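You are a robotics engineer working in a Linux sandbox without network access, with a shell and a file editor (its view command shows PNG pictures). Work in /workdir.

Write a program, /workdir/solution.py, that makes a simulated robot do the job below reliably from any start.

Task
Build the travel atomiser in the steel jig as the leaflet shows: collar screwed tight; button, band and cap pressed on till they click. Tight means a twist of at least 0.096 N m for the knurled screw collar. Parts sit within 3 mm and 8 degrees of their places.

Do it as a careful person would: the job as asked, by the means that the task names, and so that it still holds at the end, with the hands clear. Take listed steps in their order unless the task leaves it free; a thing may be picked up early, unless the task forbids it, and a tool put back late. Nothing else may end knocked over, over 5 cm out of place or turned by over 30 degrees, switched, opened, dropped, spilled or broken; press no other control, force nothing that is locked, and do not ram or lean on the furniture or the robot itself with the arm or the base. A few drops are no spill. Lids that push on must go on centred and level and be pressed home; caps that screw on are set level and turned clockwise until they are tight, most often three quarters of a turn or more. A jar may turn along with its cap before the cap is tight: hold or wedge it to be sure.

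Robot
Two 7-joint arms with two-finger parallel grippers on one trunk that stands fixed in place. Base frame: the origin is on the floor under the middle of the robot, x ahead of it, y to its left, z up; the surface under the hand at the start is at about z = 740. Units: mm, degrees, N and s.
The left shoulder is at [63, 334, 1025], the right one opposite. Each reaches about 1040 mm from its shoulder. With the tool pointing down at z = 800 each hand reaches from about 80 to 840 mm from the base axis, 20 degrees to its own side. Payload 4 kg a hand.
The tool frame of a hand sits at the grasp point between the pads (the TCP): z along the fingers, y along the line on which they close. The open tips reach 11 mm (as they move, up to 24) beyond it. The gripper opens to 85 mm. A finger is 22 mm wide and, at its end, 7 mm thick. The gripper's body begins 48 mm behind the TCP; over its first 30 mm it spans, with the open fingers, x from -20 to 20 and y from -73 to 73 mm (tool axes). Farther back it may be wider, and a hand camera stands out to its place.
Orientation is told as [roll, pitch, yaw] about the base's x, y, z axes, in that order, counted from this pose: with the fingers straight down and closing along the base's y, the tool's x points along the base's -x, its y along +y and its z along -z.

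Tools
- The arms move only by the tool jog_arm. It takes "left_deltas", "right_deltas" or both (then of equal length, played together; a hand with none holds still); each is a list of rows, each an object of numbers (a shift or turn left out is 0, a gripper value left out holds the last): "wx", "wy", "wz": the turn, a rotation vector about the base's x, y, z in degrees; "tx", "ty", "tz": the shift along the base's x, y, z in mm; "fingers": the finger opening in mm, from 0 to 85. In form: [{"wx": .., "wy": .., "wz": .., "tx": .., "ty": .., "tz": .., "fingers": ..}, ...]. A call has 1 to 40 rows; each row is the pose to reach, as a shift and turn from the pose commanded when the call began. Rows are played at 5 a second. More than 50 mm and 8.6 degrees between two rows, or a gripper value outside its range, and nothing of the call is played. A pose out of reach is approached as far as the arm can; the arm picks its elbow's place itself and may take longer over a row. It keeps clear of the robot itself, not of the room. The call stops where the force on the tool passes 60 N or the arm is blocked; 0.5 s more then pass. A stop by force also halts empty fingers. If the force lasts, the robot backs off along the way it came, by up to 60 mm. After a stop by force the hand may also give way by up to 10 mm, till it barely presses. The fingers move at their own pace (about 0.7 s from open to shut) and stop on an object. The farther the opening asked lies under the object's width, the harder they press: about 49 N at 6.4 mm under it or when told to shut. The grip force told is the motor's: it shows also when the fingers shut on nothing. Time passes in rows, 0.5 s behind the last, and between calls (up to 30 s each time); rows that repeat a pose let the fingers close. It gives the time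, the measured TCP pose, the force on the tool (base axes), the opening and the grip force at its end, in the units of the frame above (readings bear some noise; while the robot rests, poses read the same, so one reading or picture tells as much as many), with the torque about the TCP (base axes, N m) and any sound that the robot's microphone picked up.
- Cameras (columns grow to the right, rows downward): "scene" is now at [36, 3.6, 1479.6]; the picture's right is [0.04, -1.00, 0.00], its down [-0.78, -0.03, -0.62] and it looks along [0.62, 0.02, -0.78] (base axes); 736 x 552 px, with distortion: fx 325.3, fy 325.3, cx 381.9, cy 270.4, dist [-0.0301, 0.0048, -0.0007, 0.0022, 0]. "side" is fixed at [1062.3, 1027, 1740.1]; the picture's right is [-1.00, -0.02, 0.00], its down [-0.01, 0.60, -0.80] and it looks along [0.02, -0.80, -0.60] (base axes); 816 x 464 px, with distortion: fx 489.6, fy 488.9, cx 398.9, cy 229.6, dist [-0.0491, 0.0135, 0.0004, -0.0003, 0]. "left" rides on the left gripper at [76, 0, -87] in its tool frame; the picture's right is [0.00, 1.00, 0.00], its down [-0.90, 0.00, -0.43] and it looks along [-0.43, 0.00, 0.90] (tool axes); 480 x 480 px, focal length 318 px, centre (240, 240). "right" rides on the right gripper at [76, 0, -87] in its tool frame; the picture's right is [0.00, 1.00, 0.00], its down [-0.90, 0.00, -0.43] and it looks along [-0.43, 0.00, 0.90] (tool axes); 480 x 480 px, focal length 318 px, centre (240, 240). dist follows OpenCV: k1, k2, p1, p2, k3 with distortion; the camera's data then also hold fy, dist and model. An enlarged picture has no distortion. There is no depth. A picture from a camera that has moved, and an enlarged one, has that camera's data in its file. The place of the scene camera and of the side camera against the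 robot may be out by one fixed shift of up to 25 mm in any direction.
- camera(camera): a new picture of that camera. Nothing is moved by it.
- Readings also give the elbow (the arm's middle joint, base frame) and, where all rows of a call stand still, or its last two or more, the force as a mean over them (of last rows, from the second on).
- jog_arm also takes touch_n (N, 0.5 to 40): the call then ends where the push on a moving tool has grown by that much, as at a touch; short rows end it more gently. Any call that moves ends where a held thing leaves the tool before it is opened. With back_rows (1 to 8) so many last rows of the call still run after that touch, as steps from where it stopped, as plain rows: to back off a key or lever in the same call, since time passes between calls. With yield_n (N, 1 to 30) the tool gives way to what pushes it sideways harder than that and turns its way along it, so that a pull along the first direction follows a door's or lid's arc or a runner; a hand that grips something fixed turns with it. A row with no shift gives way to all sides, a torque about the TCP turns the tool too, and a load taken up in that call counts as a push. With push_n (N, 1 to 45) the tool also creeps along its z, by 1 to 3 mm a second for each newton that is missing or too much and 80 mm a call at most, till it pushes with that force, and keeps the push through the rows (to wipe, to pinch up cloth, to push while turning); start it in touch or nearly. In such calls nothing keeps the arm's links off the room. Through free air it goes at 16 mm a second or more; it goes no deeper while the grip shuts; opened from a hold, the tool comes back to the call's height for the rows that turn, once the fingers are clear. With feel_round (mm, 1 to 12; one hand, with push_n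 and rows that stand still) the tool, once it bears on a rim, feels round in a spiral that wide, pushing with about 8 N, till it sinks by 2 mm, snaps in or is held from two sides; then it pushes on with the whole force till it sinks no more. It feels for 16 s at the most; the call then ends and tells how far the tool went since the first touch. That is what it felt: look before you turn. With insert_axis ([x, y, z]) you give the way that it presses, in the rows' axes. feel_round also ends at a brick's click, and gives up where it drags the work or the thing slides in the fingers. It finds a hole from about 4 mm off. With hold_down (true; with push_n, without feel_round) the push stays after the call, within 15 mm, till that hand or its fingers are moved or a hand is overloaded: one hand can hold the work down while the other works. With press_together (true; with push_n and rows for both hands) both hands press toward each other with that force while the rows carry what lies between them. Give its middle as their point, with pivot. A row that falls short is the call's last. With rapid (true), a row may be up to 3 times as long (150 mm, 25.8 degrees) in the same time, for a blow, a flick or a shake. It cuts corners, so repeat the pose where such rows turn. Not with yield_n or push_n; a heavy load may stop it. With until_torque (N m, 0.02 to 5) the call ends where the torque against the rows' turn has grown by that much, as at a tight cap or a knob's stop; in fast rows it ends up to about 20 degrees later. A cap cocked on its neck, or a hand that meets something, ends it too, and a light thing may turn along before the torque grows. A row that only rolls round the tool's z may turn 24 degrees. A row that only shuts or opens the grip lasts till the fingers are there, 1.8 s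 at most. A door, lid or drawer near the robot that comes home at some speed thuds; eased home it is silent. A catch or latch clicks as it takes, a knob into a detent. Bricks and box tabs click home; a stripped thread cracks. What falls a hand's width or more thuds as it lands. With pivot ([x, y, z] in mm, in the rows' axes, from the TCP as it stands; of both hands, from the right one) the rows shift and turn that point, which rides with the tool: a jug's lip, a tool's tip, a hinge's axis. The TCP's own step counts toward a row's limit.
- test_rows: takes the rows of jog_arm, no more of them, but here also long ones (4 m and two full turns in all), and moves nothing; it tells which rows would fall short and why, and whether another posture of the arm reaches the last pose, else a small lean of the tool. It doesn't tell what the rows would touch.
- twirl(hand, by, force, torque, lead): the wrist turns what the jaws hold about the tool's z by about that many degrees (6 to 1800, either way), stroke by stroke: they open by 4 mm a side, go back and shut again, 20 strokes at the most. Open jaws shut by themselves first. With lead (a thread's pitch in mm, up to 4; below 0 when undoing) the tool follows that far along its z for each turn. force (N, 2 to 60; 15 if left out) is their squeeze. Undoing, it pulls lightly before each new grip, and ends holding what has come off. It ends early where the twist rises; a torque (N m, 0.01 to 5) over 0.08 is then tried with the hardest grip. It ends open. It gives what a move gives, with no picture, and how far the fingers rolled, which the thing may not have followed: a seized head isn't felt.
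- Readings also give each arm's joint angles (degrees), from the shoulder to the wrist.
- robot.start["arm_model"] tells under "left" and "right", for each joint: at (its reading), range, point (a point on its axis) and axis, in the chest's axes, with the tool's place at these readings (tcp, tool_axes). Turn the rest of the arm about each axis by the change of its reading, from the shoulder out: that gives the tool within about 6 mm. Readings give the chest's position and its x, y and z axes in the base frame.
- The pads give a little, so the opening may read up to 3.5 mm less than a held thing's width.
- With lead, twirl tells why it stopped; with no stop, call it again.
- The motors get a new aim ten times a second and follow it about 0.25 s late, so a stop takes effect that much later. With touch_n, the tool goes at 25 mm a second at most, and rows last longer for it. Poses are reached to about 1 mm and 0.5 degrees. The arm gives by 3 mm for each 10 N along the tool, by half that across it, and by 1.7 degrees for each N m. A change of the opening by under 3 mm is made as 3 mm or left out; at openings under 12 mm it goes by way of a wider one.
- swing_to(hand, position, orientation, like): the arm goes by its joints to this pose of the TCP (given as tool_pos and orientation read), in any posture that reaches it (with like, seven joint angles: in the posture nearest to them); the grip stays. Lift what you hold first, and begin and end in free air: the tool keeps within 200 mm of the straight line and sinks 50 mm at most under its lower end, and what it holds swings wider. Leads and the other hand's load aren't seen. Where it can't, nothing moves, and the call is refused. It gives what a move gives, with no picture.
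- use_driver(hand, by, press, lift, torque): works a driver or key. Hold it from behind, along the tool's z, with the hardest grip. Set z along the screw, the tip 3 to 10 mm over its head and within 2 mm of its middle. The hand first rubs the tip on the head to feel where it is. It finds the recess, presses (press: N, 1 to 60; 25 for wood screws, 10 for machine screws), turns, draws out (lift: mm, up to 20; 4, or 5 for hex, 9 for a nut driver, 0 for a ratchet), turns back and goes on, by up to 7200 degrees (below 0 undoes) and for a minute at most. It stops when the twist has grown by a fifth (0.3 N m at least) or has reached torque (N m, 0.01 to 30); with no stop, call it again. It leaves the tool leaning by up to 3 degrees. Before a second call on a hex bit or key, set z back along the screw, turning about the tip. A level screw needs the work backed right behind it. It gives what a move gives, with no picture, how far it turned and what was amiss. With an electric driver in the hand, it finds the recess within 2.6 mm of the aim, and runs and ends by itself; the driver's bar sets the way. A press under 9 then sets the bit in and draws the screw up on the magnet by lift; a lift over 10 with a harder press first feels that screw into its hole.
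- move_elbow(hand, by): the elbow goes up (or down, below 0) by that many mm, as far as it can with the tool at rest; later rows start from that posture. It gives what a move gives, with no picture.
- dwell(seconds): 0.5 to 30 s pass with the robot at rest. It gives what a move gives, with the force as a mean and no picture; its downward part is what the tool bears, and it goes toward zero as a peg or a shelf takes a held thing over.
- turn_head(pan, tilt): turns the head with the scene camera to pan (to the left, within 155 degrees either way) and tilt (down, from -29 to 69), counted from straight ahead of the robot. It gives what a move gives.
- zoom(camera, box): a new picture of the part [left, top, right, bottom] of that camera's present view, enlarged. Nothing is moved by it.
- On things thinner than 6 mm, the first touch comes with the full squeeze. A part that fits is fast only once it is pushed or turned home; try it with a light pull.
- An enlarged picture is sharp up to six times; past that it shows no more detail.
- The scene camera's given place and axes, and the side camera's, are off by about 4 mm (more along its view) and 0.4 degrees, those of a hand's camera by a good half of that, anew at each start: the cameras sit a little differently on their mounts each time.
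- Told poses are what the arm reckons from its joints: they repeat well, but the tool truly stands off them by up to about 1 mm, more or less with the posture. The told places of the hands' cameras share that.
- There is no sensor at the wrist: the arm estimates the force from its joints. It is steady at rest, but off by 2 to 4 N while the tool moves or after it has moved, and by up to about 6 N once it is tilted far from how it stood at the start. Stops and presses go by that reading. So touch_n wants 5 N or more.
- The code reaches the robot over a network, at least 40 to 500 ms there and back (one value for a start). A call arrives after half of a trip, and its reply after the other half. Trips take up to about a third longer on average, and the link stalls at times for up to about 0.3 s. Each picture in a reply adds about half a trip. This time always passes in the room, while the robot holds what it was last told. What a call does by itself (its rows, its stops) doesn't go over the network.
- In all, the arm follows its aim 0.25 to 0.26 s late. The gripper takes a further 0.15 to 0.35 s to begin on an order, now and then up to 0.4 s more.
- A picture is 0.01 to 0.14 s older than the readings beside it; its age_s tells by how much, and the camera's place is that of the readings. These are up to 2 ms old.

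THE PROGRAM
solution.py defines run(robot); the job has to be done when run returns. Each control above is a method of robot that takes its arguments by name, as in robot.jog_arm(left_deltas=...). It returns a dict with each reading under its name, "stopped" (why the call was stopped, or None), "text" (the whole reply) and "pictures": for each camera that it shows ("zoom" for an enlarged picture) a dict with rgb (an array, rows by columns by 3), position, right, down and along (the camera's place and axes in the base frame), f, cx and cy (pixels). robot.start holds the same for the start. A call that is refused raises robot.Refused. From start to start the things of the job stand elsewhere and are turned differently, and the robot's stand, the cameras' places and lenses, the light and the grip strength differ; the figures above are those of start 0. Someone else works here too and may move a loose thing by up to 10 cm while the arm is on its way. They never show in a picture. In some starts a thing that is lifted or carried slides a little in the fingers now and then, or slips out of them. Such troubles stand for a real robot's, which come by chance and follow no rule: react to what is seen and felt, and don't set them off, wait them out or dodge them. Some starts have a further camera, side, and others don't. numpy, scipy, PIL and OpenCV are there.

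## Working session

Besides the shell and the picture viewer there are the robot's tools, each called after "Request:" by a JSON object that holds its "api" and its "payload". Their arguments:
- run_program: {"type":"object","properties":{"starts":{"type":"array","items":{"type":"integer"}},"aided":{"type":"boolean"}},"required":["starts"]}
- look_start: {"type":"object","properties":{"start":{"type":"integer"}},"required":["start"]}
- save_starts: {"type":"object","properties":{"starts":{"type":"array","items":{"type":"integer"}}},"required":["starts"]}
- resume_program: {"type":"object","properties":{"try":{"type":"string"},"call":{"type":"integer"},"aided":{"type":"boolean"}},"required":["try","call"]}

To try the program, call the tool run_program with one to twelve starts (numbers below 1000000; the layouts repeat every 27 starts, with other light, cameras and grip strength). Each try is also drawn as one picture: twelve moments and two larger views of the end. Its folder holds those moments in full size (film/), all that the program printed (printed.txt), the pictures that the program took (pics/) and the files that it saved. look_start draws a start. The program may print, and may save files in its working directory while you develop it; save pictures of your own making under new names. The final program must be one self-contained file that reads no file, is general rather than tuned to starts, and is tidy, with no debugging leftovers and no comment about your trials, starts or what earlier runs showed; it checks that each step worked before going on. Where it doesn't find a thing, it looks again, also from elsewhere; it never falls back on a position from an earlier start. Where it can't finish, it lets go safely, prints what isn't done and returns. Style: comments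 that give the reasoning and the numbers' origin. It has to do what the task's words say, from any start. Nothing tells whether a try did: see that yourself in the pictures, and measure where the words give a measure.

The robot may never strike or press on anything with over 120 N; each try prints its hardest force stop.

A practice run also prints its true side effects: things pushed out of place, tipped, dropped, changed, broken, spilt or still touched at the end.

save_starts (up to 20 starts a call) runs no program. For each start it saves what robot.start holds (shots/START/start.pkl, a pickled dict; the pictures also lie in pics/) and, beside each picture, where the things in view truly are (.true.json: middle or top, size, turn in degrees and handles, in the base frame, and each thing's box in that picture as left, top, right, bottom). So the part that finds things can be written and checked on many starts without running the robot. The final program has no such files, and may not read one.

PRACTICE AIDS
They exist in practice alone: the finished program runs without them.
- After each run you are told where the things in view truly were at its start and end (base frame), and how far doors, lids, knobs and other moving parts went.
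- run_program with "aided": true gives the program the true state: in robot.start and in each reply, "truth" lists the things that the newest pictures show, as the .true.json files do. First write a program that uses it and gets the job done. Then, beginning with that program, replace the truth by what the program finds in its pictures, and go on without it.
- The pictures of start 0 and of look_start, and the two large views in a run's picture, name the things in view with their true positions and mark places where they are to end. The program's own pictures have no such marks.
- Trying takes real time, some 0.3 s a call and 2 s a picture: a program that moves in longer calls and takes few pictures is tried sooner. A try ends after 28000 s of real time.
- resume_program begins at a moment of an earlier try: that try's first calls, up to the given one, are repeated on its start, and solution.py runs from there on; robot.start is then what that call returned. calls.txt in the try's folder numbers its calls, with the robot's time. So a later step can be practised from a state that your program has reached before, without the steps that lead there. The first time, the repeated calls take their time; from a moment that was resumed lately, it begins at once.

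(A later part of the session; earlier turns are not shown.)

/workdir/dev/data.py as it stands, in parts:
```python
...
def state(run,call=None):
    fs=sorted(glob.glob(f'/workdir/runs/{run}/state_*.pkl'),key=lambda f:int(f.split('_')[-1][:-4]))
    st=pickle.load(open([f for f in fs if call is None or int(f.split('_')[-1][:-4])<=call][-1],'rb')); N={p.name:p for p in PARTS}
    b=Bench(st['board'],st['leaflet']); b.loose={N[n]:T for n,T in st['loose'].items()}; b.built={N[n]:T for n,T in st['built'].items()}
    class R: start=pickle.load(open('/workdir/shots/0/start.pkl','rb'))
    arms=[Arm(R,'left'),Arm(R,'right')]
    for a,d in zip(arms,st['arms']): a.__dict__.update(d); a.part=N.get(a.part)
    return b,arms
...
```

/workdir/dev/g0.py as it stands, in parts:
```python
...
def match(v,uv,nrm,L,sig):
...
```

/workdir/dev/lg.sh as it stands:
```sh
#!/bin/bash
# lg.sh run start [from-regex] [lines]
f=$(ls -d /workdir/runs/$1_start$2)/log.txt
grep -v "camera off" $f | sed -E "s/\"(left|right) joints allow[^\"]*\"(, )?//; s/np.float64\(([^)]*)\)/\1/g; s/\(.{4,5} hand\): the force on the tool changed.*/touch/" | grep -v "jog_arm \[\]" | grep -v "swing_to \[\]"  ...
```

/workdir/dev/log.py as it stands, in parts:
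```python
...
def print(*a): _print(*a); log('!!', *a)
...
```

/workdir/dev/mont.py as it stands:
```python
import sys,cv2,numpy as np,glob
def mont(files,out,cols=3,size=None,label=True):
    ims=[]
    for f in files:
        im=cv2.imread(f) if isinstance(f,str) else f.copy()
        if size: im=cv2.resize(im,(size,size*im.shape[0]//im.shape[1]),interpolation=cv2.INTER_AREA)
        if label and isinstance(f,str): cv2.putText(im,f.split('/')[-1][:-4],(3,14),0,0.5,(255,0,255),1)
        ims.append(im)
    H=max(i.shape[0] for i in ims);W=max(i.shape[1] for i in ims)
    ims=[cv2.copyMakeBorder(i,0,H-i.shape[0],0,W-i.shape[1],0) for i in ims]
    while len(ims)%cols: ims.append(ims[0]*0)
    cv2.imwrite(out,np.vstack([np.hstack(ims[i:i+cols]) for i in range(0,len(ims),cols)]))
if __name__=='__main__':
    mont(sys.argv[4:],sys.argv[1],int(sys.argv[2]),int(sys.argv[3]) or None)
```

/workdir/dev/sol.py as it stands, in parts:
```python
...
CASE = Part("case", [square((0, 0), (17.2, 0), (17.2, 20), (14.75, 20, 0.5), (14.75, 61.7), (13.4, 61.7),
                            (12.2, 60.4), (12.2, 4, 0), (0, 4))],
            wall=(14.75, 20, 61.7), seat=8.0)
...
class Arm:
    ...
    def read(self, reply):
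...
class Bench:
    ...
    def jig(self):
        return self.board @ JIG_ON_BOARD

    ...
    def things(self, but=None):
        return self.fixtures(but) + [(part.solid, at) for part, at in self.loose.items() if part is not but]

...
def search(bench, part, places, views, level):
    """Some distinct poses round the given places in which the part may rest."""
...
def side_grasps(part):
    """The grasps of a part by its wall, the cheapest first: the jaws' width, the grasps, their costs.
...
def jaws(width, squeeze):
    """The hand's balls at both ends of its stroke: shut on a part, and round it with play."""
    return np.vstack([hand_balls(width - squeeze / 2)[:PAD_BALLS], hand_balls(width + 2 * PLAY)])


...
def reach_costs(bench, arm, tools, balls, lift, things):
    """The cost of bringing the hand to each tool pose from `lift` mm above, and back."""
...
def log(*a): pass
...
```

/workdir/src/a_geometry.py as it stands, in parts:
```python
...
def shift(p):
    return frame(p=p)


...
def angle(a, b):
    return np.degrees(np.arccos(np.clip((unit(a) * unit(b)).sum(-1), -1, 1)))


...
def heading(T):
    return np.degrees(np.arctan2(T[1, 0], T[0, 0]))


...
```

```bash
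cd /workdir; for s in 1 2 7 11 12 18; do grep -h "^board" runs/025_start$s/log.txt; done; grep -h "^board" runs/024_start*/log.txt; dev/lg.sh 025 2 "== pump" 60 170; for s in 1 2 7 11 12 18; do echo "--- $s"; grep -h "check " runs/025_start$s/log.txt | head -12 | cut -c1-120; done
```

```text
board [654.9 -10.1 750.9] -0.002082262091823316 [array([-0.2,  0.1, -4.1]), array([-1.1, -1.6, -3.9])]
board [655.1  -8.7 751.2] -0.04092750769841301 [array([ 2.9, -1.7, -3.9]), array([ 2. , -0.3, -4.3])]
board [654.7  40.3 750.9] -0.1172010827131077 [array([-0.7, -0.8,  0.8]), array([ 1. ,  0. , -1.2])]
board [706.1  89.7 750.8] 0.03851499833283424 [array([-0.3, -0.3,  1.4]), array([ 0.7, -0.9,  0.8])]
board [705.2 -60.6 751.5] -0.012681540732550468 [array([ 1.9, -0.5,  2.6]), array([2.3, 0.3, 3.2])]
board [645.2   9.7 751.1] 179.9805298906671 [array([ 1. ,  0.1, -2.2]), array([-0.4,  0.5,  1. ])]
board [654.7  91.7 750.8] 0.09512482266670072 [array([1. , 1. , 4.4]), array([-1.6,  0.6, -1.4])]
board [ 655.6 -108.3  751.1] -0.11651167594481457 [array([-1.1,  2.5,  0.8]), array([-1.5, -2.3, -3.5])]
== pump 0 call 323 t 549 real 734 cpu 116
 fits [0.96, 0.95, 0.95, 0.97]
 fits [0.6, 0.56, 0.49, 0.51]
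 examine 0.96 moved [ 0.5 0.8 -0.3] tilt 0.2 ERR [0.1 1.2 0.3] tilt 0
 plan jig pump 0.6 left w 12 pitch 12 [ 4.9 0. 87.4]
 hover 0.99 166 [ 0.2 -0.4 -0. ]
 grip short -0.3 w 12.0 [ 0.6 1.4 -1.1]
 jig 1.00 457 [ 0.6 0.3 -0.1] 0.0
 case 0.96 421 [ 0.6 -0.4 0. ] -0.3
 vial 0.80 206 [ 0.4 -0.7 0. ] -0.6
 neck seal 0.99 120 [ 0.9 -1.6 0. ] -15.0
 fits [0.86, 0.88, 0.87, 0.86]
 held 0.86 181 [-0. -0.1 -0.1] [0.2 0.2 0. ] w 12.0 ERR [ 0.1 0.6 -0.4] tilt 0
 in short 1.7 (0, 0, 0) [-2.1 -0.9 3.8] w 12.0 TRUE [686.0, -12.0] [791.0, 870.0] tilt 0
 fits [0.75, 0.95, 0.95, 0.95]
 check 0.95 312 [-0. -2.4 1.7] tilt 0.3 yaw -28.5 ERR [-0.1 0.9 0.3] tilt 0
== collar 0 call 359 t 602 real 789 cpu 119
 fits [0.9, 0.9, 0.9, 0.89]
 fits [0.75, 0.77, 0.77, 0.77]
 examine 0.90 moved [-0.5 -1. -1.4] tilt 90.1 ERR [-0.1 0.4 -0.1] tilt 90
 plan jig collar 1.3 left w 23 pitch 30 [-14.1 0. 23.3]
 hover 0.97 143 [ 0.2 -0.4 0. ]
 grip short 0.2 w 22.8 [-1.3 -0.3 0.7]
 jig 0.85 450 [-0.4 -1. 0. ] -0.1
 case 0.86 386 [ 0.8 -0.5 0. ] -0.4
 vial 0.72 251 [ 1.1 -1. 0. ] 0.7
 neck seal 0.50 63 [ 1.2 -1.4 0. ] -15.0
 pump 0.96 145 [ 0.6 -3.3 0. ] -28.4
 fits [0.93, 0.97, 0.93, 0.93]
 held 0.93 147 [-0. 0. 0.1] [-0.2 -0.4 0.1] w 22.4 ERR [0.3 0.2 0.1] tilt 0
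 > 382 jog_arm ["stopped in row 8 touch
 in short 9.0 (0, 0, 0) [-0.7 -0.7 0.1] w 22.4 TRUE [686.0, -13.0] [850.0, 870.0] tilt 4
 fits [0.91, 0.91, 0.93, 0.89]
 held 0.91 144 [-0.1 0. 0. ] [-0.3 3.8 0.2] w 22.4 ERR [ 0.2 -0.2 -0.3] tilt 4
 > 386 jog_arm ["stopped in row 3 touch
 in short 10.0 (1.2, 0, 0) [-0.9 0.5 0.7] w 22.4 TRUE [686.0, -15.0] [852.0, 870.0] tilt 1
 fits [0.9, 0.92, 0.91, 0.91]
 held 0.90 144 [ 0.1 0. -0.1] [-0.2 0.2 0.2] w 22.4 ERR [ 0.7 -0.1 -0.3] tilt 1
 in short 1.2 (-1.2, 0, 0) [-1. -0.5 4.9] w 22.4 TRUE [686.0, -11.0] [843.0, 861.0] tilt 0
 plan screw collar inf left w 23 pitch 0 [ 0. 0. 17.2]
!! At the collar: no hand can turn the collar.
== collar 1 call 392 t 653 real 860 cpu 124
 plan screw collar inf left w 23 pitch 0 [ 0. 0. 17.2]
!! At the collar: no hand can turn the collar.
== collar 2 call 392 t 653 real 861 cpu 125
 plan screw collar inf left w 23 pitch 0 [ 0. 0. 17.2]
!! At the collar: no hand can turn the collar.
== collar 3 call 392 t 653 real 862 cpu 126
 plan screw collar inf left w 23 pitch 0 [ 0. 0. 17.2]
!! At the collar: no hand can turn the collar.
== collar 4 call 392 t 653 real 863 cpu 127
 plan screw collar inf left w 23 pitch 0 [ 0. 0. 17.2]
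!! At the collar: no hand can turn the collar.
== collar 5 call 392 t 653 real 864 cpu 128
 plan screw collar inf left w 23 pitch 0 [ 0. 0. 17.2]
!! At the collar: no hand can turn the collar.
== collar 6 call 392 t 653 real 865 cpu 129
 plan screw collar inf left w 23 pitch 0 [ 0. 0. 17.2]
!! At the collar: no hand can turn the collar.
!! Stopped: the collar could not be fitted.
--- 1
   check 0.93 875 [ 0.9 -0.1  1.2] tilt 0.1 yaw -0.1 ERR [-0.2 -0.3 -0.2] tilt 0
   check 0.81 636 [0.2 1.  1. ] tilt 1.3 yaw 0.7 ERR [-0.2  0.2 -0.6] tilt 0
   check 0.62 251 [1.2 0.8 0.8] tilt 0.1 yaw -30.0 ERR [ 0.2 -0.2 -4.1] tilt 42
   check 0.44 262 [ 0.7 -0.6 -8.6] tilt 2.6 yaw 10.6 ERR [-86.    3.   66.6] tilt 103
   check 0.98 297 [ 0.9 -0.2  1.7] tilt 0.1 yaw -30.1 ERR [ 0.7 -0.3  0. ] tilt 0
   check 0.98 295 [0.1 0.  1.6] tilt 0.0 yaw -30.1 ERR [0.3 0.3 0.1] tilt 0
   check 0.97 289 [ 0.3 -0.6  1.4] tilt 0.1 yaw -30.1 ERR [-0.5 -0.6 -0.2] tilt 0
   check 0.95 297 [ 0.5 -0.5  1.2] tilt 0.2 yaw -30.2 ERR [ 0.4 -0.4 -0.3] tilt 0
   check 0.98 295 [ 0.2 -0.4  1.2] tilt 0.1 yaw -30.2 ERR [ 0.4 -0.4 -0.3] tilt 0
   check 0.97 296 [ 0.4 -0.3  1.5] tilt 0.1 yaw -30.0 ERR [ 0.6 -0.4 -0. ] tilt 0
   check 0.97 298 [ 0.3 -0.4  1.3] tilt 0.1 yaw -30.1 ERR [-0.2  0.1 -0.2] tilt 0
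--- 2
   check 0.95 875 [ 0.8 -0.1  1. ] tilt 0.0 yaw -0.0 ERR [-0.3  0.7 -0.1] tilt 0
   check 0.85 640 [ 1.2 -0.2  0.7] tilt 0.1 yaw 0.0 ERR [-0.1  0.5 -0.6] tilt 0
   check 0.99 252 [ 1.7 -1.3  1.7] tilt 0.1 yaw -15.0 ERR [ 0.9  0.7 -0. ] tilt 0
   check 0.95 312 [-0.  -2.4  1.7] tilt 0.3 yaw -28.5 ERR [-0.1  0.9  0.3] tilt 0
--- 7
   check 0.96 866 [ 0.3 -0.5  1.1] tilt 0.2 yaw -0.4 ERR [-0.4 -0.3 -0.6] tilt 0
   check 0.89 612 [0.9 0.1 0.9] tilt 0.3 yaw 0.5 ERR [-0.1  0.2 -1.1] tilt 0
   check 0.67 249 [ 0.6 -0.1  1.2] tilt 1.9 yaw 30.9 ERR [-0.9 -0.7 -4.1] tilt 42
   check 0.97 312 [-1.8  0.5  5.7] tilt 2.1 yaw -0.9 ERR [-0.3 -0.4 -0.2] tilt 2
   check 0.98 309 [ 2.1 -0.9  2. ] tilt 0.4 yaw 5.5 ERR [-0.  -1.   0.1] tilt 0
   check 0.94 294 [-0.1 -0.9  2. ] tilt 0.2 yaw -30.0 ERR [-0.5 -0.4  0.2] tilt 0
   check 0.97 294 [0.6 0.3 2.1] tilt 0.1 yaw -29.9 ERR [-0.7 -0.4  0.3] tilt 0
   check 0.94 298 [ 0.4 -0.5  2.3] tilt 0.2 yaw -29.9 ERR [ 0.1 -0.1  0.5] tilt 0
   check 0.96 296 [ 0.6 -0.   2.2] tilt 0.1 yaw -30.0 ERR [ 0.1 -0.7  0.4] tilt 0
   check 0.96 291 [ 0.7 -0.2  1.8] tilt 0.1 yaw -30.1 ERR [ 0.2 -0.9 -0. ] tilt 0
   check 0.96 290 [0.8 0.2 2.2] tilt 0.1 yaw -30.0 ERR [-0.7 -0.7  0.3] tilt 0
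   check 0.96 293 [0.7 0.2 2. ] tilt 0.3 yaw -29.9 ERR [ 0.2 -0.6  0.2] tilt 0
--- 11
--- 12
   check 0.95 887 [ 0.6 -0.1  0.8] tilt 0.1 yaw 0.2 ERR [ 0.2 -0.   0.3] tilt 0
   check 0.80 598 [1.3 0.6 0.3] tilt 0.1 yaw 0.0 ERR [ 0.7 -0.9 -0.8] tilt 0
--- 18
   check 0.97 876 [ 0.6 -0.3  0.6] tilt 0.2 yaw 0.1 ERR [ 0.5 -0.7 -0.5] tilt 0
   check 0.83 611 [-0.3 -0.5  1.5] tilt 0.3 yaw 0.6 ERR [ 0.8 -0.6  0.4] tilt 0
   check 0.75 252 [ 1.1  0.5 -6.1] tilt 1.1 yaw -29.4 ERR [  4.4 -23.9  54.5] tilt 57
   check 0.93 293 [ 0.7 -0.1 -2.9] tilt 0.3 yaw 28.2 ERR [ 0.2 -0.4  1.1] tilt 0
   check 0.93 299 [ 0.1 -0.2  0.9] tilt 0.0 yaw -0.2 ERR [-0.2 -0.5 -0.1] tilt 0
   check 0.94 298 [-0.  -0.1  1. ] tilt 0.1 yaw -0.4 ERR [ 0.  -0.4 -0.1] tilt 0
   check 0.98 293 [ 0.3 -0.5  1.3] tilt 0.0 yaw 0.0 ERR [ 0.7 -0.6  0.5] tilt 0
   check 0.94 293 [0.  0.5 1. ] tilt 0.0 yaw 0.0 ERR [ 0.2 -0.5  0. ] tilt 0
   check 0.94 299 [-0.   0.2  0.8] tilt 0.1 yaw -0.0 ERR [-0.2 -0.4 -0.3] tilt 0
   check 0.93 298 [-0.  -0.1  1.4] tilt 0.2 yaw 0.0 ERR [-0.1 -0.3  0.1] tilt 0
   check 0.96 297 [0.1 0.5 1. ] tilt 0.1 yaw 0.2 ERR [ 0.2  0.1 -0.3] tilt 0
```

```bash
cd /workdir; dev/lg.sh 025 7 "== collar 0" 75 170 | tail -62
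```

```text
 held 0.90 177 [-1. -0. 0.2] [-0. -0.1 -0. ] w 21.8 ERR [-0.3 -0.4 -0.8] tilt 0
 > 402 jog_arm ["stopped in row 8 touch
 in short 5.6 (0, 0, 0) [-0.1 -1.3 -1.2] w 21.8 TRUE [687.0, 39.0] [848.0, 866.0] tilt 1
 fits [0.9, 0.89, 0.9, 0.9]
 held 0.90 165 [-0.3 0. -0.5] [ 0. -0.5 0. ] w 21.8 ERR [-0.6 -0.2 -0.7] tilt 1
 in short 1.0 (1.2, 0, 0) [-0.6 -1.6 5. ] w 21.8 TRUE [686.0, 40.0] [843.0, 861.0] tilt 0
 plan screw collar 0.9 left w 23 pitch 8 [ 2. 0. 27.5]
 jig 0.94 505 [-0. -0.2 -0.1] 0.1
 case 0.94 363 [ 0.1 -0.1 -0. ] -1.3
 vial 0.92 130 [ 0.3 -0.4 0. ] -0.6
 neck seal 0.00 0 [ 0.4 -0.2 0. ] 30.9
 pump 0.89 99 [ 0.9 -0.9 0. ] 5.5
 collar 0.95 164 [ 0.6 -0.7 6. ] -30.0
 > 414 jog_arm ['stopped in row 4 (left hand): the torque grew by the amount asked; the commanded pose is now the measured one']
 turned False 3 [-22. -8. 9.]
 stroke 0 twist 0.000 (0.084) w 22.6 sq 2.5 [-0.1 0. 0. ] TRUE [686.0, 40.0] [843.0, 861.0] tilt 0
 > 417 jog_arm ['stopped in row 4 (left hand): the torque grew by the amount asked; the commanded pose is now the measured one']
 turned False 3 [-5. 5. 27.]
 stroke 1 twist 0.039 (0.267) w 22.6 sq 2.5 [-0.2 1. 0.4] TRUE [686.0, 40.0] [843.0, 861.0] tilt 0
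 turned True 105 [-28. 6. 10.]
 stroke 2 twist 0.030 (0.098) w 21.8 sq 2.5 [0.2 0.2 0.7] TRUE [685.0, 40.0] [843.0, 861.0] tilt 0
 turned True 105 [27. 20. 5.]
 stroke 3 twist 0.032 (0.052) w 22.2 sq 2.5 [-0.2 -0.3 3.2] TRUE [685.0, 40.0] [842.0, 860.0] tilt 0
 turned True 105 [-11. 37. 17.]
 stroke 4 twist 0.240 (0.167) w 22.6 sq 2.5 [-0.4 -0.1 3.4] TRUE [685.0, 40.0] [841.0, 859.0] tilt 0
 turned True 105 [14. 6. 15.]
 stroke 5 twist -0.052 (0.152) w 22.6 sq 2.5 [ 1. -0.8 2.7] TRUE [685.0, 40.0] [841.0, 859.0] tilt 0
 turned True 105 [-14. -3. 18.]
 stroke 6 twist -0.028 (0.184) w 22.6 sq 2.5 [-1. 1. 2.6] TRUE [686.0, 40.0] [840.0, 858.0] tilt 0
 turned True 105 [ 4. 12. 13.]
 stroke 7 twist 0.142 (0.131) w 22.6 sq 2.5 [-0.8 0.5 2.6] TRUE [685.0, 40.0] [840.0, 858.0] tilt 0
 > 438 jog_arm ['stopped in row 7 (left hand): the torque grew by the amount asked; the commanded pose is now the measured one']
 turned False 31 [-7. 29. 16.]
 stroke 8 twist 0.010 (0.163) w 22.6 sq 2.5 [0. 0.1 1. ] TRUE [685.0, 40.0] [840.0, 858.0] tilt 0
 turned True 105 [-16. -6. 14.]
 stroke 9 twist -0.031 (0.142) w 21.8 sq 2.5 [ 0.4 0.6 -0.1] TRUE [685.0, 40.0] [839.0, 857.0] tilt 0
 turned True 105 [ 6. 20. 17.]
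 stroke 10 twist 0.000 (0.170) w 21.8 sq 2.5 [ 0. -0.1 0.1] TRUE [686.0, 40.0] [838.0, 856.0] tilt 0
 turned True 105 [20. 19. 8.]
 stroke 11 twist -0.009 (0.081) w 22.2 sq 3.5 [-0.4 0.4 -0.1] TRUE [686.0, 40.0] [838.0, 856.0] tilt 0
 > 450 jog_arm ['stopped in row 10 (left hand): the torque grew by the amount asked; the commanded pose is now the measured one']
 turned False 49 [ 6. 3. 20.]
 stroke 12 twist -0.020 (0.202) w 22.6 sq 4.5 [0. 0. 0.2] TRUE [686.0, 40.0] [838.0, 856.0] tilt 0
 > 453 jog_arm ['stopped in row 11 (left hand): the torque grew by the amount asked; the commanded pose is now the measured one']
 turned False 60 [ 7. 22. 24.]
 stroke 13 twist 0.020 (0.242) w 21.8 sq 5.5 [ 0. 0. -0.1] TRUE [685.0, 40.0] [837.0, 855.0] tilt 0
 > 456 jog_arm ['stopped in row 7 (left hand): the torque grew by the amount asked; the commanded pose is now the measured one']
 turned False 29 [17. 13. 12.]
 stroke 14 twist 0.000 (0.123) w 21.8 sq 6.0 [-0.1 0.1 0.1] TRUE [685.0, 40.0] [837.0, 855.0] tilt 0
 > 459 jog_arm ['stopped in row 4 (left hand): the torque grew by the amount asked; the commanded pose is now the measured one']
 turned False 3 [-15. 23. 22.]
 stroke 15 twist -0.001 (0.218) w 22.6 sq 6.0 [-0.2 0.2 0.4] TRUE [685.0, 40.0] [837.0, 855.0] tilt 0
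 > 462 jog_arm ['stopped in row 4 (left hand): the torque grew by the amount asked; the commanded pose is now the measured one']
 turned False 7 [-8. 15. 16.]
 stroke 16 twist -0.020 (0.162) w 22.6 sq 6.0 [-0.1 0.1 0.1] TRUE [686.0, 40.0] [837.0, 855.0] tilt 0
 > 465 jog_arm ['stopped in row 13 (left hand): the torque grew by the amount asked; the commanded pose is now the measured one']
 turned False 73 [13. 25. 10.]
 stroke 17 twist 0.001 (0.102) w 22.6 sq 6.0 [-0.2 -0.2 0.2] TRUE [685.0, 40.0] [837.0, 855.0] tilt 0
 > 468 jog_arm ['stopped in row 7 (left hand): the torque grew by the amount asked; the commanded pose is now the measured one']
 turned False 30 [-36. -3. 11.]
 stroke 18 twist 0.020 (0.107) w 21.8 sq 6.0 [-0.1 0.1 0.1] TRUE [686.0, 40.0] [837.0, 855.0] tilt 0
 > 471 jog_arm ['stopped in row 4 (left hand): the torque grew by the amount asked; the commanded pose is now the measured one']
```

```bash
cd /workdir; grep -h "heard" runs/025_start*/log.txt | sed -E 's/.*(heard: [a-z ,]*).*/\1/' | sort | uniq -c; dev/lg.sh 025 11 "^parts" 70 200; head -c 600 truth.txt; ls runs/025_start11 | grep -v "^k0\|^k1\|state_" | head
```

```text
      1 heard: thud
parts case [555. -90. 755.] t92 ERR [ 0.3 -1.2 -1.1] tilt 93 | vial [658. 88. 791.] t0 ERR [ 0.8 -0.2 -0.9] tilt 0 | neck seal [766. -10. 764.] t6 ERR [ 0.7 -0.4 -0.5] tilt 0 | pump [660. 261. 795.] 
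== case 0 call 41 t 65 real 167 cpu 44
 fits [0.88, 0.88, 0.91, 0.9]
 fits [0.4, 0.44, 0.43, 0.47]
 examine 0.88 moved [-0.7 0.9 0.2] tilt 92.4 ERR [-0.4 -0.4 -0.9] tilt 93
 plan jig case inf
 plan aside case 4.2 left w 30 pitch 80 [-22.6 0. 39.4]
 hover 0.92 225 [ 0.5 -0. -0. ]
 grip short 0.2 w 29.3 [-1.4 1.4 0.5]
 fits [0.86, 0.86, 0.86, 0.86]
 held 0.86 227 [-0.3 -0. 0. ] [ 0. 0.2 -0.1] w 29.3 ERR [ 0.9 0.3 -1.2] tilt 90
 set down short 1.8 [-1.4 0.7 3.3]
 fits [0.89, 0.89, 0.89, 0.89]
 fits [0.42, 0.53, 0.53, 0.44]
 examine 0.89 moved [-0.7 -0.2 -0.3] tilt 93.0 ERR [ 0.3 0.5 -0.3] tilt 93
 plan jig case inf
 plan aside case 3.6 left w 30 pitch 70 [-16.7 0. 41.5]
 hover 0.98 248 [-0.3 -0.2 -0.1]
 grip short 0.0 w 29.3 [-1.3 -0.1 0.1]
 fits [0.93, 0.93, 0.93, 0.93]
 held 0.93 224 [-0.1 0. 0.7] [ 0.2 0. -0. ] w 29.3 ERR [ 0.1 -0.1 -1.8] tilt 91
 > 89 jog_arm ['stopped in row 9 (left hand): the held thing left the tool; the commanded pose is now the measured one']
!! At the case: the case slipped out of the fingers.
== case 1 call 89 t 186 real 296 cpu 52
survey: board 0.8538334204139555 [0.2 0.2 0. ]
parts case [778. 229. 768.] t94 ERR [ 1. 0.7 -0. ] tilt 93 | vial [658. 88. 791.] t0 ERR [ 0.7 -0.3 -1.4] tilt 0 | neck seal [766. -11. 763.] t6 ERR [ 1.3 -0.6 -1.4] tilt 0 | pump [661. 260. 795.] 
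 fits [0.9, 0.9, 0.9, 0.9]
 fits [0.4, 0.48, 0.51, 0.45]
 examine 0.90 moved [-0.1 -0.2 -0.2] tilt 93.0 ERR [ 0.8 0.5 -0.3] tilt 93
 plan jig case inf
 plan aside case 3.6 left w 30 pitch 70 [-16.7 0. 41.5]
 hover 0.89 249 [-0.1 -0. -0. ]
 grip short 0.7 w 29.3 [-1.3 -0.2 0.5]
 fits [0.95, 0.87, 0.88, 0.9]
 held 0.95 185 [-0.7 0. 1.5] [ 0.1 -0.6 0.2] w 29.3 ERR [-0.1 0.9 -2. ] tilt 90
 set down short 0.8 [-0.4 -1.4 1. ]
 fits [0.88, 0.88, 0.88, 0.88]
 fits [0.42, 0.47, 0.47, 0.43]
 examine 0.88 moved [-0.1 0.3 0. ] tilt 92.9 ERR [0.2 0.2 0. ] tilt 93
 plan jig case inf
 plan aside case 3.6 left w 30 pitch 70 [-16.7 0. 41.5]
 hover 0.90 249 [-0.1 -0.5 -0.1]
 grip short 0.0 w 29.3 [-0.8 -1.4 -0.4]
 fits [0.94, 0.89, 0.91, 0.87]
 held 0.94 184 [-0.5 0. 1.3] [ 0.1 -0.6 0. ] w 29.3 ERR [ 0.4 -0.2 -1.8] tilt 90
 set down short 0.8 [-0.1 -1.8 1.1]
 fits [0.83, 0.87, 0.87, 0.87]
 fits [0.44, 0.53, 0.47, 0.55]
 examine 0.87 moved [ 0.1 0.7 -0.9] tilt 92.8 ERR [ 0.4 0.6 -0.9] tilt 93
 plan jig case inf
 plan aside case 3.6 left w 30 pitch 70 [-19.5 0. 42.5]
 hover 0.97 248 [-0.4 -0.7 0. ]
 grip short -0.3 w 29.3 [-0.3 0.8 0.6]
 fits [0.94, 0.93, 0.95, 0.94]
 held 0.94 224 [ 0.3 0.1 -0.4] [ 0.4 0.4 -0.2] w 29.3 ERR [ 0.1 -0.4 -1.6] tilt 91
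 set down short 1.5 [-2.2 -1.8 3. ]
 fits [0.85, 0.88, 0.88, 0.89]
 fits [0.35, 0.48, 0.46, 0.52]
 examine 0.85 moved [-0.6 1.3 -0.1] tilt 92.6 ERR [ 0.8 0.2 -0.1] tilt 93
 plan jig case inf
 plan aside case 3.5 left w 30 pitch 70 [-16.7 0. 41.5]
 hover 0.92 249 [-0.3 0.3 -0. ]
 grip short -0.0 w 29.3 [0.5 0.1 1.1]
 > 216 jog_arm ['stopped in row 9 (left hand): the held thing left the tool; the commanded pose is now the measured one']
!! At the case: the case slipped out of the fingers.
== case 2 call 216 t 405 real 539 cpu 73
survey: board 0.8850586668141451 [-0.7 0.3 -0. ]
parts case [780. 233. 767.] t97 ERR [ 1.9 -0.5 -0.6] tilt 93 | vial [657. 88. 790.] t1 ERR [ 0.4 0.1 -1.7] tilt 0 | neck seal [766. -10. 763.] t1 ERR [ 1.3 0.2 -1. ] tilt 0 | pump [660. 262. 794.] 
 fits [0.93, 0.93, 0.93, 0.93]
 fits [0.48, 0.5, 0.5, 0.45]
--- 0 [509.0, 346.8, 1028.0] [448.8, -100.2, 1092.8] [0.0, 0.0, 0.0] [0.0, 0.0, 0.0] ['scene', 'right', 'left', 'side']
   atomiser leaflet             [387.0, 105.0, 873.0] [420.0, 193.0, 265.0] 92.0 0 [740.0, 1005.0] 
   atomiser parts board         [655.0, 90.0, 777.0] [440.0, 220.0, 74.0] 90.0 0 [740.0, 814.0] 
   atomiser pump                [610.0, 260.0, 795.0] [16.0, 16.0, 79.0] 90.0 0 [756.0, 835.0] 
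   copper trim band             [604.0, -226.0, 744.0] [37.0, 37.0, 9.0] -87.0 0 [740.0, 749.0] 
   knurled screw collar         [683.0, 331.0, 749.0] [22.0, 23.0, 18.0] -153.0 0 [740.0, calls.txt
film
film.png
log.txt
pics
printed.txt
solution.py
views.pkl
```

```bash
cd /workdir; dev/lg.sh 025 12 "== neck" 62 160 | grep -v "^ fits"
```

```text
== neck seal 0 call 169 t 356 real 505 cpu 78
 examine 0.99 moved [0.5 0.1 0.6] tilt 0.4 ERR [ 0.5 -0.3 0.7] tilt 0
 plan jig neck seal 1.4 right w 16 pitch 8 [ 3.3 0. 30.4]
 hover 0.99 122 [-0.1 -0.2 0. ]
 grip short 0.3 w 9.6 [ 0.3 -0.3 2.3]
 jig 0.97 494 [-0.3 0.1 0. ] 0.1
 case 0.84 476 [0.7 0.2 0. ] 0.1
 vial 0.78 297 [ 1.3 0.5 -0. ] 0.1
 held 0.80 108 [0.5 0.2 1. ] [0.1 0.5 0. ] w 10.0 ERR [ 1.2 -0.8 1.2] tilt 0
 in short 4.8 (0, 0, 0) [-2. -0.1 7. ] w 9.6 TRUE [737.0, -59.0] [841.0, 851.0] tilt 1
 held 0.83 107 [-0.2 0.1 0.3] [-0. 0.3 0. ] w 9.6 ERR [ 1.3 -0.6 1.3] tilt 1
 in short 4.3 (1.2, 0, 0) [-1.5 0.1 5.3] w 9.6 TRUE [735.0, -59.0] [841.0, 851.0] tilt 1
 held 0.81 108 [-0.1 0. 0.2] [-0. 0.3 0. ] w 9.6 ERR [ 0.9 -1.3 0.8] tilt 1
 in short 4.2 (-1.2, 0, 0) [-1.1 0. 5.1] w 9.6 TRUE [738.0, -58.0] [841.0, 851.0] tilt 2
 held 0.81 108 [-0. 0.1 0.1] [-0. 0.1 0. ] w 9.6 ERR [ 0.6 -0.8 0.9] tilt 2
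 in short 3.9 (0, 1.2, 2.5) [-2.1 0.4 5.6] w 9.6 TRUE [737.0, -60.0] [840.0, 851.0] tilt 1
 held 0.80 108 [-0. 0. -0.] [-0. 0.1 0. ] w 9.6 ERR [ 0.7 -1. 0.6] tilt 1
 in short 3.8 (0, -1.2, -2.5) [-1.2 -0.5 5.8] w 9.6 TRUE [736.0, -58.0] [840.0, 851.0] tilt 2
 held 0.80 108 [0. 0. 0.] [-0. -0.1 0. ] w 9.6 ERR [ 0.9 -1. 0.6] tilt 2
 in short 3.7 (1.6, 1.6, 0) [-1.5 0. 5.2] w 9.6 TRUE [736.0, -61.0] [840.0, 851.0] tilt 2
 held 0.85 108 [-0.3 -0.2 0.8] [ 0.1 2.6 -0.8] w 9.6 ERR [-0. -0.5 0.6] tilt 2
 in short 3.2 (-1.6, -1.6, 0) [-1.6 -0.3 5. ] w 9.6 TRUE [738.0, -58.0] [840.0, 851.0] tilt 4
 held 0.85 108 [-0. 0. -0.1] [-0. -0.6 0. ] w 9.6 ERR [ 0.4 -1.6 0.1] tilt 4
 in short 3.1 (-1.6, 1.6, -2.5) [-2. 0.6 4.9] w 9.6 TRUE [739.0, -60.0] [840.0, 851.0] tilt 4
 held 0.86 108 [-0. 0. -0.] [-0. -0.4 0. ] w 9.6 ERR [-0.1 -0.6 -0.1] tilt 4
 in short 2.8 (1.6, -1.6, 2.5) [-0.2 0.3 4.6] w 9.6 TRUE [735.0, -58.0] [840.0, 851.0] tilt 3
 held 0.85 108 [ 0. 0. -0.1] [-0. -0.1 0. ] w 9.6 ERR [ 1. -1.5 0.7] tilt 3
!! At the neck seal: the neck seal does not go in; it stops 3 mm short.
== neck seal 1 call 227 t 439 real 647 cpu 84
 > 229 jog_arm ['stopped in row 3 (right hand): the held thing left the tool; the commanded pose is now the measured one']
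!! At the neck seal: the neck seal slipped out of the fingers.
== neck seal 2 call 229 t 441 real 651 cpu 85
survey: board 0.8711991576141048 [0.4 0.1 0. ]
parts pump [660. 110. 796.] t1 ERR [ 0.1 -0.3 0.7] tilt 0 | collar [ 716. -257. 760.] t2 ERR [ 0.1 -0.9 -0.7] tilt 0 | button [659. 176. 746.] t7 ERR [ 0.4 0
!! At the neck seal: the neck seal was not found.
== neck seal 3 call 261 t 485 real 699 cpu 96
survey: board 0.8818511948292633 [ 0.2 -0.2 0. ]
parts pump [660. 109. 795.] t2 ERR [ 0.5 -1. 0.3] tilt 0 | collar [ 716. -257. 761.] t2 ERR [ 0.3 -0.7 -0.3] tilt 0 | button [660. 176. 746.] t6 ERR [ 0.5 -0
!! At the neck seal: the neck seal was not found.
== neck seal 4 call 291 t 535 real 749 cpu 108
survey: board 0.8448954588046269 [-0.1 -0. 0. ]
parts pump [660. 110. 795.] t1 ERR [ 0.2 -0.1 -0.3] tilt 0 | collar [ 716. -257. 762.] t1 ERR [-0. -0.6 0.8] tilt 0 | button [659. 176. 745.] t8 ERR [ 0.2 0
!! At the neck seal: the neck seal was not found.
== neck seal 5 call 323 t 587 real 804 cpu 120
survey: board 0.84079953402087 [0.1 0.3 0. ]
parts pump [660. 109. 795.] t2 ERR [-0.2 -0.9 0. ] tilt 0 | collar [ 716. -256. 761.] t2 ERR [ 0.3 -0.3 -0.4] tilt 0 | button [659. 175. 746.] t6 ERR [ 0.1 -0
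!! At the neck seal: the neck seal was not found.
== neck seal 6 call 356 t 643 real 857 cpu 131
survey: board 0.9069049875944634 [ 0.1 -0.2 0. ]
parts neck seal [ 766. -161. 759.] t173 ERR [ 31.6 -39.9 -47.6] tilt 62 | pump [660. 110. 795.] t2 ERR [ 0.5 0.5 -0.5] tilt 0 | collar [ 716. -257. 761.] t2 
```

```bash
cd /workdir; ls runs/025_start12/ | grep "^k" | sed -n '20,200p' | tr '\n' ' ' | cut -c1-1500; python dev/mont.py tmp/m.jpg 4 330 $(ls runs/025_start12/k*survey* | sed -n '9,14p') $(ls runs/025_start12/k*held_neck* | sed -n '1p;9p'); dev/lg.sh 025 12 "== neck seal 6" 30 160 | grep -v "^ fits"
```

```text
k020_examine_vial.jpg k021_examine_vial.jpg k022_hover_vial.jpg k023_held_vial.jpg k024_examine_vial.jpg k025_examine_vial.jpg k026_hover_vial.jpg k027_stack.jpg k028_held_vial.jpg k029_check_vial.jpg k030_check_vial.jpg k031_examine_neck_seal.jpg k032_examine_neck_seal.jpg k033_hover_neck_seal.jpg k034_stack.jpg k035_held_neck_seal.jpg k036_held_neck_seal.jpg k037_held_neck_seal.jpg k038_held_neck_seal.jpg k039_held_neck_seal.jpg k040_held_neck_seal.jpg k041_held_neck_seal.jpg k042_held_neck_seal.jpg k043_held_neck_seal.jpg k044_held_neck_seal.jpg k045_survey.jpg k046_survey.jpg k047_survey.jpg k048_survey.jpg k049_survey.jpg k050_survey.jpg k051_survey.jpg k052_survey.jpg k053_survey.jpg k054_survey.jpg k055_survey.jpg k056_survey.jpg k057_survey.jpg k058_survey.jpg k059_survey.jpg k060_survey.jpg k061_survey.jpg k062_survey.jpg k063_survey.jpg k064_survey.jpg k065_survey.jpg k066_survey.jpg k067_survey.jpg k068_survey.jpg k069_survey.jpg k070_survey.jpg k071_survey.jpg k072_survey.jpg k073_survey.jpg k074_survey.jpg k075_examine_neck_seal.jpg k076_examine_neck_seal.jpg k077_examine_collar.jpg k078_examine_collar.jpg k079_hover_collar.jpg k080_held_collar.jpg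 k081_examine_neck_seal.jpg k082_examine_neck_seal.jpg k083_examine_collar.jpg k084_examine_collar.jpg k085_hover_collar.jpg k086_held_collar.jpg 
== neck seal 6 call 356 t 643 real 857 cpu 131
survey: board 0.9069049875944634 [ 0.1 -0.2 0. ]
parts neck seal [ 766. -161. 759.] t173 ERR [ 31.6 -39.9 -47.6] tilt 62 | pump [660. 110. 795.] t2 ERR [ 0.5 0.5 -0.5] tilt 0 | collar [ 716. -257. 761.] t2 
 examine 0.66 moved [0.5 0.6 0.6] tilt 168.2 ERR [ 32.1 -39.2 -47. ] tilt 62
 plan jig neck seal inf
 plan aside neck seal inf
 examine 0.85 moved [0.1 0. 0.3] tilt 0.4 ERR [ 0.5 -0.6 0.8] tilt 0
 plan aside collar 0.2 right w 23 pitch 0 [ 0. 0. 28.4]
 hover 0.92 183 [-0.1 0.4 -0.1]
 grip short -0.3 w 22.4 [-0.2 0.1 0. ]
 held 0.93 178 [-0.5 -0.1 0.6] [-0. -0.4 -0. ] w 22.4 ERR [ 0.4 -1.4 -0.1] tilt 0
 set down short 2.7 [-2.1 -0.4 4.9]
 examine 0.66 moved [-0. 0.1 0.3] tilt 167.3 ERR [ 32.1 -39.1 -46.8] tilt 62
 plan jig neck seal inf
 plan aside neck seal inf
 examine 0.88 moved [0.5 0.4 1.3] tilt 0.4 ERR [ 1.2 -0.9 0.5] tilt 0
 plan aside collar 0.2 right w 23 pitch 0 [ 0. 0. 28.4]
 hover 0.85 182 [-0.3 0.2 0. ]
 grip short -0.7 w 22.4 [-0.7 1.2 0.2]
 held 0.95 178 [-0.4 -0.1 0.3] [-0.1 -0.6 -0. ] w 22.4 ERR [ 0.1 -1.1 -0. ] tilt 1
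```

View /workdir/tmp/m.jpg

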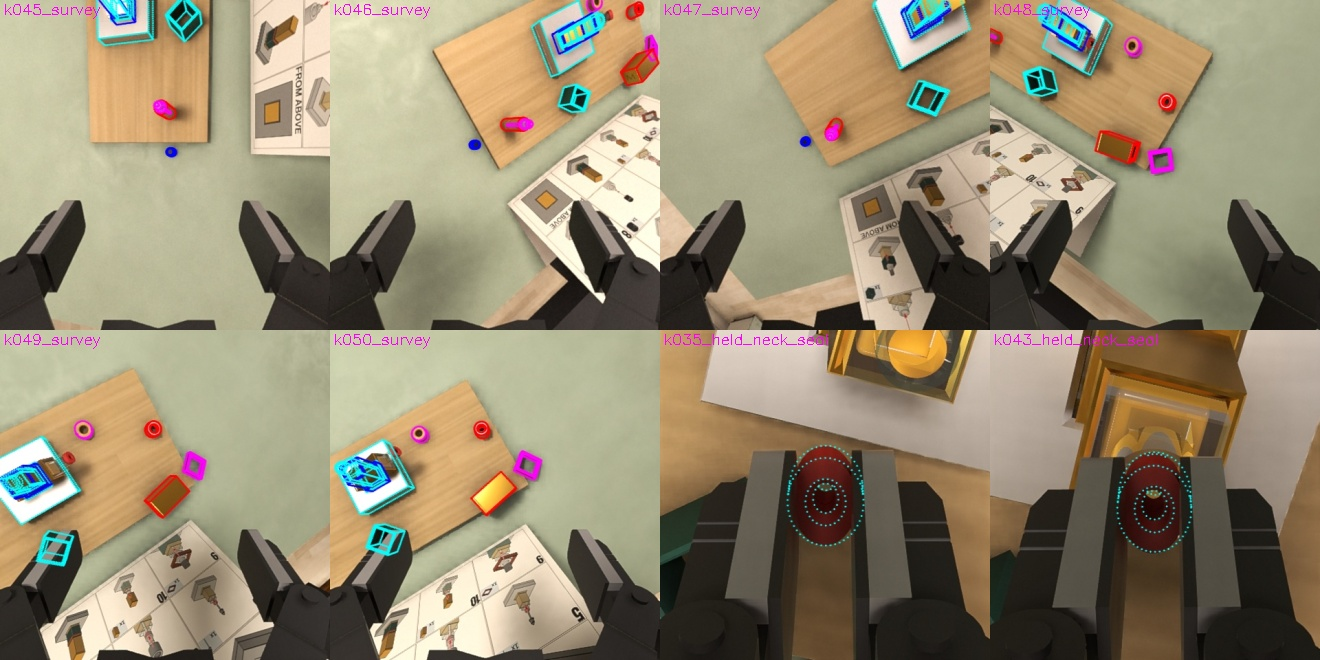

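```bash
cd /workdir; export OMP_NUM_THREADS=1 OPENBLAS_NUM_THREADS=1; cat tmp/d.py | head -60; cat > tmp/p1.py <<'E'
from data import *
b,arms=state('025_start11',89)
print(b.jig[:3,3], b.leaflet[:3,3], heading(b.leaflet))
part=CASE
width,grasps,costs=side_grasps(part)
pit=np.round(angle(grasps[:,:3,2],-Z))
balls=jaws(width,part.squeeze); things=b.things(but=part)
goals=b.jig@shift(part.seat*Z)@part.spins
print(b.loose[part])
for p in np.unique(pit):
    g=grasps[pit==p]
    out=[]
    for arm in arms:
        t=reach_costs(b,arm,b.loose[part]@part.twins@g[:,None],balls,65,things)
        j=reach_costs(b,arm,goals@g[:,None],balls,65,things)
        out.append('%s take %.1f jig %.1f both %.1f'%(arm.side,t.min(),j.min(),(t.min(1)+j.min(1)+costs[pit==p]).min()))
    print(p,len(g),'%.1f'%costs[pit==p].min(),out)
E
PYTHONPATH=dev python tmp/p1.py
```

```text
import sys; sys.path.insert(0,'/workdir/dev')
from data import *
class R: start=pickle.load(open('shots/0/start.pkl','rb'))
arms=[Arm(R,'left'),Arm(R,'right')]
print([(p.name,len(side_grasps(p)[1])) for p in PARTS])
def pitch(G): return np.degrees(np.arctan2(G[2,0],-G[2,2]))
for s in map(int,sys.argv[1:]):
    B,m,L=pickle.load(open('tmp/cal.pkl','rb'))[s]; b=Bench(B,L); lo=pickle.load(open(f'tmp/loose{s}.pkl','rb')); b.loose={p:lo[p.name] for p in PARTS}
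    for p in POSTS: b.loose[p]=B@POSTS[p][1]@shift(POSTS[p][2]*Z)
    o='%2d '%s; t=time.time()
    for p in PARTS:
        pl=plan_move(b,arms,p,True)
        o+='%s %s %.1f %.0f'%(p.name[-6:],pl.arm.side[0],pl.cost,pitch(pl.grasp)) if np.isfinite(pl.cost) else p.name+' NONE'
        if pl.cost>5:
            q=plan_move(b,arms,p,False); o+=' [%.1f w%s]'%(q.cost,q.width)
        o+=' | '
        del b.loose[p]; b.built[p]=shift(p.seat*Z)
    print(o,'%.0fs'%(time.time()-t),flush=True)Traceback (most recent call last):
  File "/workdir/tmp/p1.py", line 1, in <module>
    from data import *
  File "/workdir/dev/data.py", line 3, in <module>
    from sol import *
  File "/workdir/dev/sol.py", line 18, in <module>
    import cv2
ModuleNotFoundError: No module named 'cv2'
```

```bash
cd /workdir; export OMP_NUM_THREADS=1 OPENBLAS_NUM_THREADS=1; echo $PYTHONPATH; sed -i '1s/.*/import sys; sys.path.insert(0,"\/workdir\/dev")\nfrom data import */' tmp/p1.py; python tmp/p1.py
```

```text
[736.1   89.74 750.81] [523.91  58.93 738.79] -0.502428958924587
[[  0.05  -0.21  -0.98 810.41]
 [ -0.01  -0.98   0.21 223.15]
 [ -1.     0.    -0.05 769.33]
 [  0.     0.     0.     1.  ]]
0.0 85 0.0 ['left take inf jig 1.6 both inf', 'right take inf jig inf both inf']
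4.0 214 0.0 ['left take inf jig 0.3 both inf', 'right take inf jig inf both inf']
8.0 268 0.1 ['left take inf jig 0.0 both inf', 'right take inf jig inf both inf']
12.0 266 0.1 ['left take inf jig 0.0 both inf', 'right take inf jig inf both inf']
16.0 256 0.1 ['left take inf jig 0.0 both inf', 'right take inf jig 1.7 both inf']
22.0 282 0.2 ['left take inf jig 0.0 both inf', 'right take inf jig 0.1 both inf']
30.0 289 0.4 ['left take inf jig 0.0 both inf', 'right take inf jig 0.0 both inf']
40.0 270 0.7 ['left take inf jig 0.0 both inf', 'right take inf jig 0.0 both inf']
50.0 290 1.0 ['left take inf jig 0.0 both inf', 'right take inf jig 0.0 both inf']
60.0 335 1.5 ['left take inf jig 0.0 both inf', 'right take inf jig 0.0 both inf']
70.0 339 2.0 ['left take 0.0 jig 0.0 both inf', 'right take inf jig 0.0 both inf']
80.0 320 2.6 ['left take 0.0 jig 0.0 both inf', 'right take inf jig 0.1 both inf']
90.0 254 3.2 ['left take 0.0 jig inf both inf', 'right take inf jig inf both inf']
120.0 235 5.8 ['left take inf jig inf both inf', 'right take inf jig inf both inf']
135.0 82 7.4 ['left take inf jig inf both inf', 'right take inf jig inf both inf']
```

```bash
cd /workdir; python - <<'E'
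import glob,re
for f in sorted(glob.glob('runs/02[45]_start*/log.txt')):
    part=''
    for l in open(f):
        m=re.match(r'\s+plan \w+ ([a-z ]+) ',l)
        if m: part=m.group(1)
        if l.startswith('   held'):
            v=[[float(x) for x in s.split()] for s in re.findall(r'\[([^\]]*)\]',l)]
            if max(map(abs,v[0]))>2 or max(map(abs,v[1]))>4: print(f[5:16],part,' '.join(l.split()))
E
for p in case vial "neck seal" pump collar button sleeve; do echo -n "$p: "; cat runs/02[45]_start*/log.txt | awk -v p="$p" '/^   examine/{s=$2} /^   plan jig/{ if (index($0,"plan jig " p)) printf "%s ", s}'; echo; done; grep -c slipped runs/02[45]_start*/log.txt; grep -c "grip short" runs/02[45]_start*/log.txt; python - <<'E'
import re
t=open('/workdir/truth.txt').read().split('--- ')[1:]
print([(b.split()[0], re.search(r'jig[^\[]*\[([^\]]*)\]',b).group(1)) for b in t if 'jig' in b])
E
```

```text
024_start0/ vial held 0.57 0.86 508 [-0.5 0.1 21. ] [-0.4 1.1 0.2] w 22.8 ERR [ 1.2 1. -2.4] tilt 0
025_start1/ neck seal held 0.90 106 [-13.5 0.3 15.8] [ -0.1 -29.6 0.1] w 9.2 ERR [ -5.3 -9.3 -17.3] tilt 1
025_start1/ pump held 0.86 178 [-1.4 0. -4.8] [-0. -7.3 0. ] w 12.0 ERR [1. 0.5 2. ] tilt 5
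025_start1/ pump held 0.91 159 [-1.8 -0.2 2.1] [-0.5 0.2 -0.8] w 11.6 ERR [ 2. 0.2 -0.2] tilt 1
025_start1/ pump held 0.66 126 [-17.2 0.3 -9.1] [ -1.4 -11.5 1. ] w 4.8 ERR [-64.5 -13.6 139.7] tilt 124
025_start1/ pump held 0.40 134 [-14.1 0.2 -10. ] [ 0.7 22.9 -1.4] w 4.8 ERR [-182.9 270.5 47. ] tilt 124
025_start1/ pump held 0.84 165 [-7.2 0.1 7.7] [ 0.2 11.5 0.1] w 11.6 ERR [-0.4 -0.2 -4.3] tilt 79
025_start1/ pump held 0.89 161 [-2.4 0.2 2.9] [-0.7 -1.2 0.2] w 12.0 ERR [ 2.8 0.6 -1. ] tilt 0
025_start1/ pump held 0.86 158 [ 1.8 0.5 -2.1] [-0.9 2.4 0.2] w 12.0 ERR [-2.4 -1. -0.8] tilt 3
025_start11 case held 0.98 197 [-2.8 0. 2.6] [ 0.1 -4.8 0.1] w 29.3 ERR [-0.5 0.3 -3.1] tilt 87
025_start18 case held 0.94 340 [-1.5 0. 4.1] [ 0.2 -3. 0.2] w 29.1 ERR [ 0.2 -1.5 -0.8] tilt 2
025_start18 neck seal held 0.77 106 [-15.2 -0.1 26.5] [-0.4 4.4 -0.5] w 9.2 ERR [ -6.7 -13. -25.9] tilt 3
025_start2/ case held 0.93 429 [-0.6 -0.1 2.6] [-0.1 1.3 -0. ] w 29.2 ERR [-1.1 0. -1.2] tilt 1
025_start2/ neck seal held 0.82 102 [-5.3 -0.1 7. ] [-0.7 -7. 1.2] w 8.4 ERR [ 6.7 -1.4 -5.1] tilt 100
025_start2/ neck seal held 0.77 104 [-10.3 -0.8 18.2] [-0.8 29.1 -0. ] w 8.4 ERR [ 18.7 -4.6 -11.4] tilt 2
025_start2/ neck seal held 0.43 96 [ 5.8 1.2 -6.7] [ 1.2 33.5 0.8] w 6.0 ERR [-28.9 -68.3 37.1] tilt 0
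025_start7/ neck seal held 0.95 110 [-13.4 0. 15.9] [ -0.8 -30.5 -1.4] w 10.1 ERR [-10. -6.4 -17.9] tilt 2
025_start7/ pump held 0.82 183 [ 1. -0.1 -2.3] [ 0.1 -0.9 0.6] w 12.1 ERR [ 0.1 -0.7 1.9] tilt 0
025_start7/ pump held 0.86 178 [-2.3 -0.2 -0.9] [ 0.5 -4.5 0.4] w 12.1 ERR [ 0.1 -0.4 2. ] tilt 3
case: [np.float64(0.8), [np.float64(0.81), 0.88 0.88 0.89 0.90 0.88 0.87 0.85 0.93 0.93 0.90 0.90 0.90 0.90 0.88 0.91 0.88 0.90 0.91 0.87 0.89 0.89 0.89 0.90 0.91 0.92 0.85 0.91 0.88 0.91 0.94 0.91 
vial: [np.float64(0.6), [np.float64(0.7), [np.float64(0.69), [np.float64(0.69), [np.float64(0.72), [np.float64(0.69), [np.float64(0.72), [np.float64(0.7), [np.float64(0.73), [np.float64(0.72), [np.float64(0.73), [np.float64(0.7), [np.float64(0.72), [np.float64(0.68), [np.float64(0.72), [np.float64(0.72), [np.float64(0.71), [np.float64(0.74), [np.float64(0.71), [np.float64(0.72), [np.float64(0.74), [np.float64(0.72), [np.float64(0.7), [np.float64(0.61), [np.float64(0.74), [np.float64(0.7), [np.float64(0.7), [np.float64(0.61), 0.77 0.74 0.61 0.68 0.67 0.80 0.77 0.75 
neck seal: [np.float64(0.71), 0.99 0.99 0.66 0.66 0.99 1.00 0.89 0.56 0.60 0.98 1.00 
pump: [np.float64(0.79), [np.float64(0.5), [np.float64(0.51), [np.float64(0.53), [np.float64(0.79), [np.float64(0.79), 0.93 0.61 0.91 0.90 0.79 0.82 0.91 0.96 0.93 0.82 
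collar: [np.float64(0.73), 0.79 0.89 0.90 0.90 
button: [np.float64(0.77), 
sleeve: [np.float64(0.84), [np.float64(0.85), [np.float64(0.84), [np.float64(0.81), [np.float64(0.83), [np.float64(0.87), [np.float64(0.85), 
runs/024_start0/log.txt:1
runs/024_start3/log.txt:0
runs/025_start1/log.txt:0
runs/025_start11/log.txt:4
runs/025_start12/log.txt:2
runs/025_start18/log.txt:0
runs/025_start2/log.txt:1
runs/025_start7/log.txt:0
runs/024_start0/log.txt:28
runs/024_start3/log.txt:18
runs/025_start1/log.txt:10
runs/025_start11/log.txt:25
runs/025_start12/log.txt:7
runs/025_start18/log.txt:5
runs/025_start2/log.txt:9
runs/025_start7/log.txt:8
[('0', '685.0, 90.0, 764.0'), ('1', '685.0, -10.0, 764.0'), ('2', '685.0, -10.0, 764.0'), ('3', '685.0, -110.0, 764.0'), ('4', '685.0, 40.0, 764.0'), ('5', '685.0, -10.0, 764.0'), ('7', '685.0, 40.0, 764.0'), ('8', '615.0, 10.0, 764.0'), ('10', '685.0, -10.0, 764.0'), ('11', '735.0, 90.0, 764.0'), ('12', '735.0, -60.0, 764.0'), ('13', '685.0, -10.0, 764.0'), ('16', '685.0, 40.0, 764.0'), ('18', '615.0, 10.0, 764.0'), ('20', '685.0, -60.0, 764.0'), ('21', '685.0, 40.0, 764.0'), ('22', '685.0, -10.0, 764.0'), ('23', '685.0, -110.0, 764.0'), ('24', '615.0, 10.0, 764.0'), ('25', '685.0, -10.0, 764.0'), ('26', '685.0, -60.0, 764.0'), ('27', '685.0, 90.0, 764.0'), ('28', '685.0, -10.0, 764.0'), ('29', '685.0, -10.0, 764.0')]
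```

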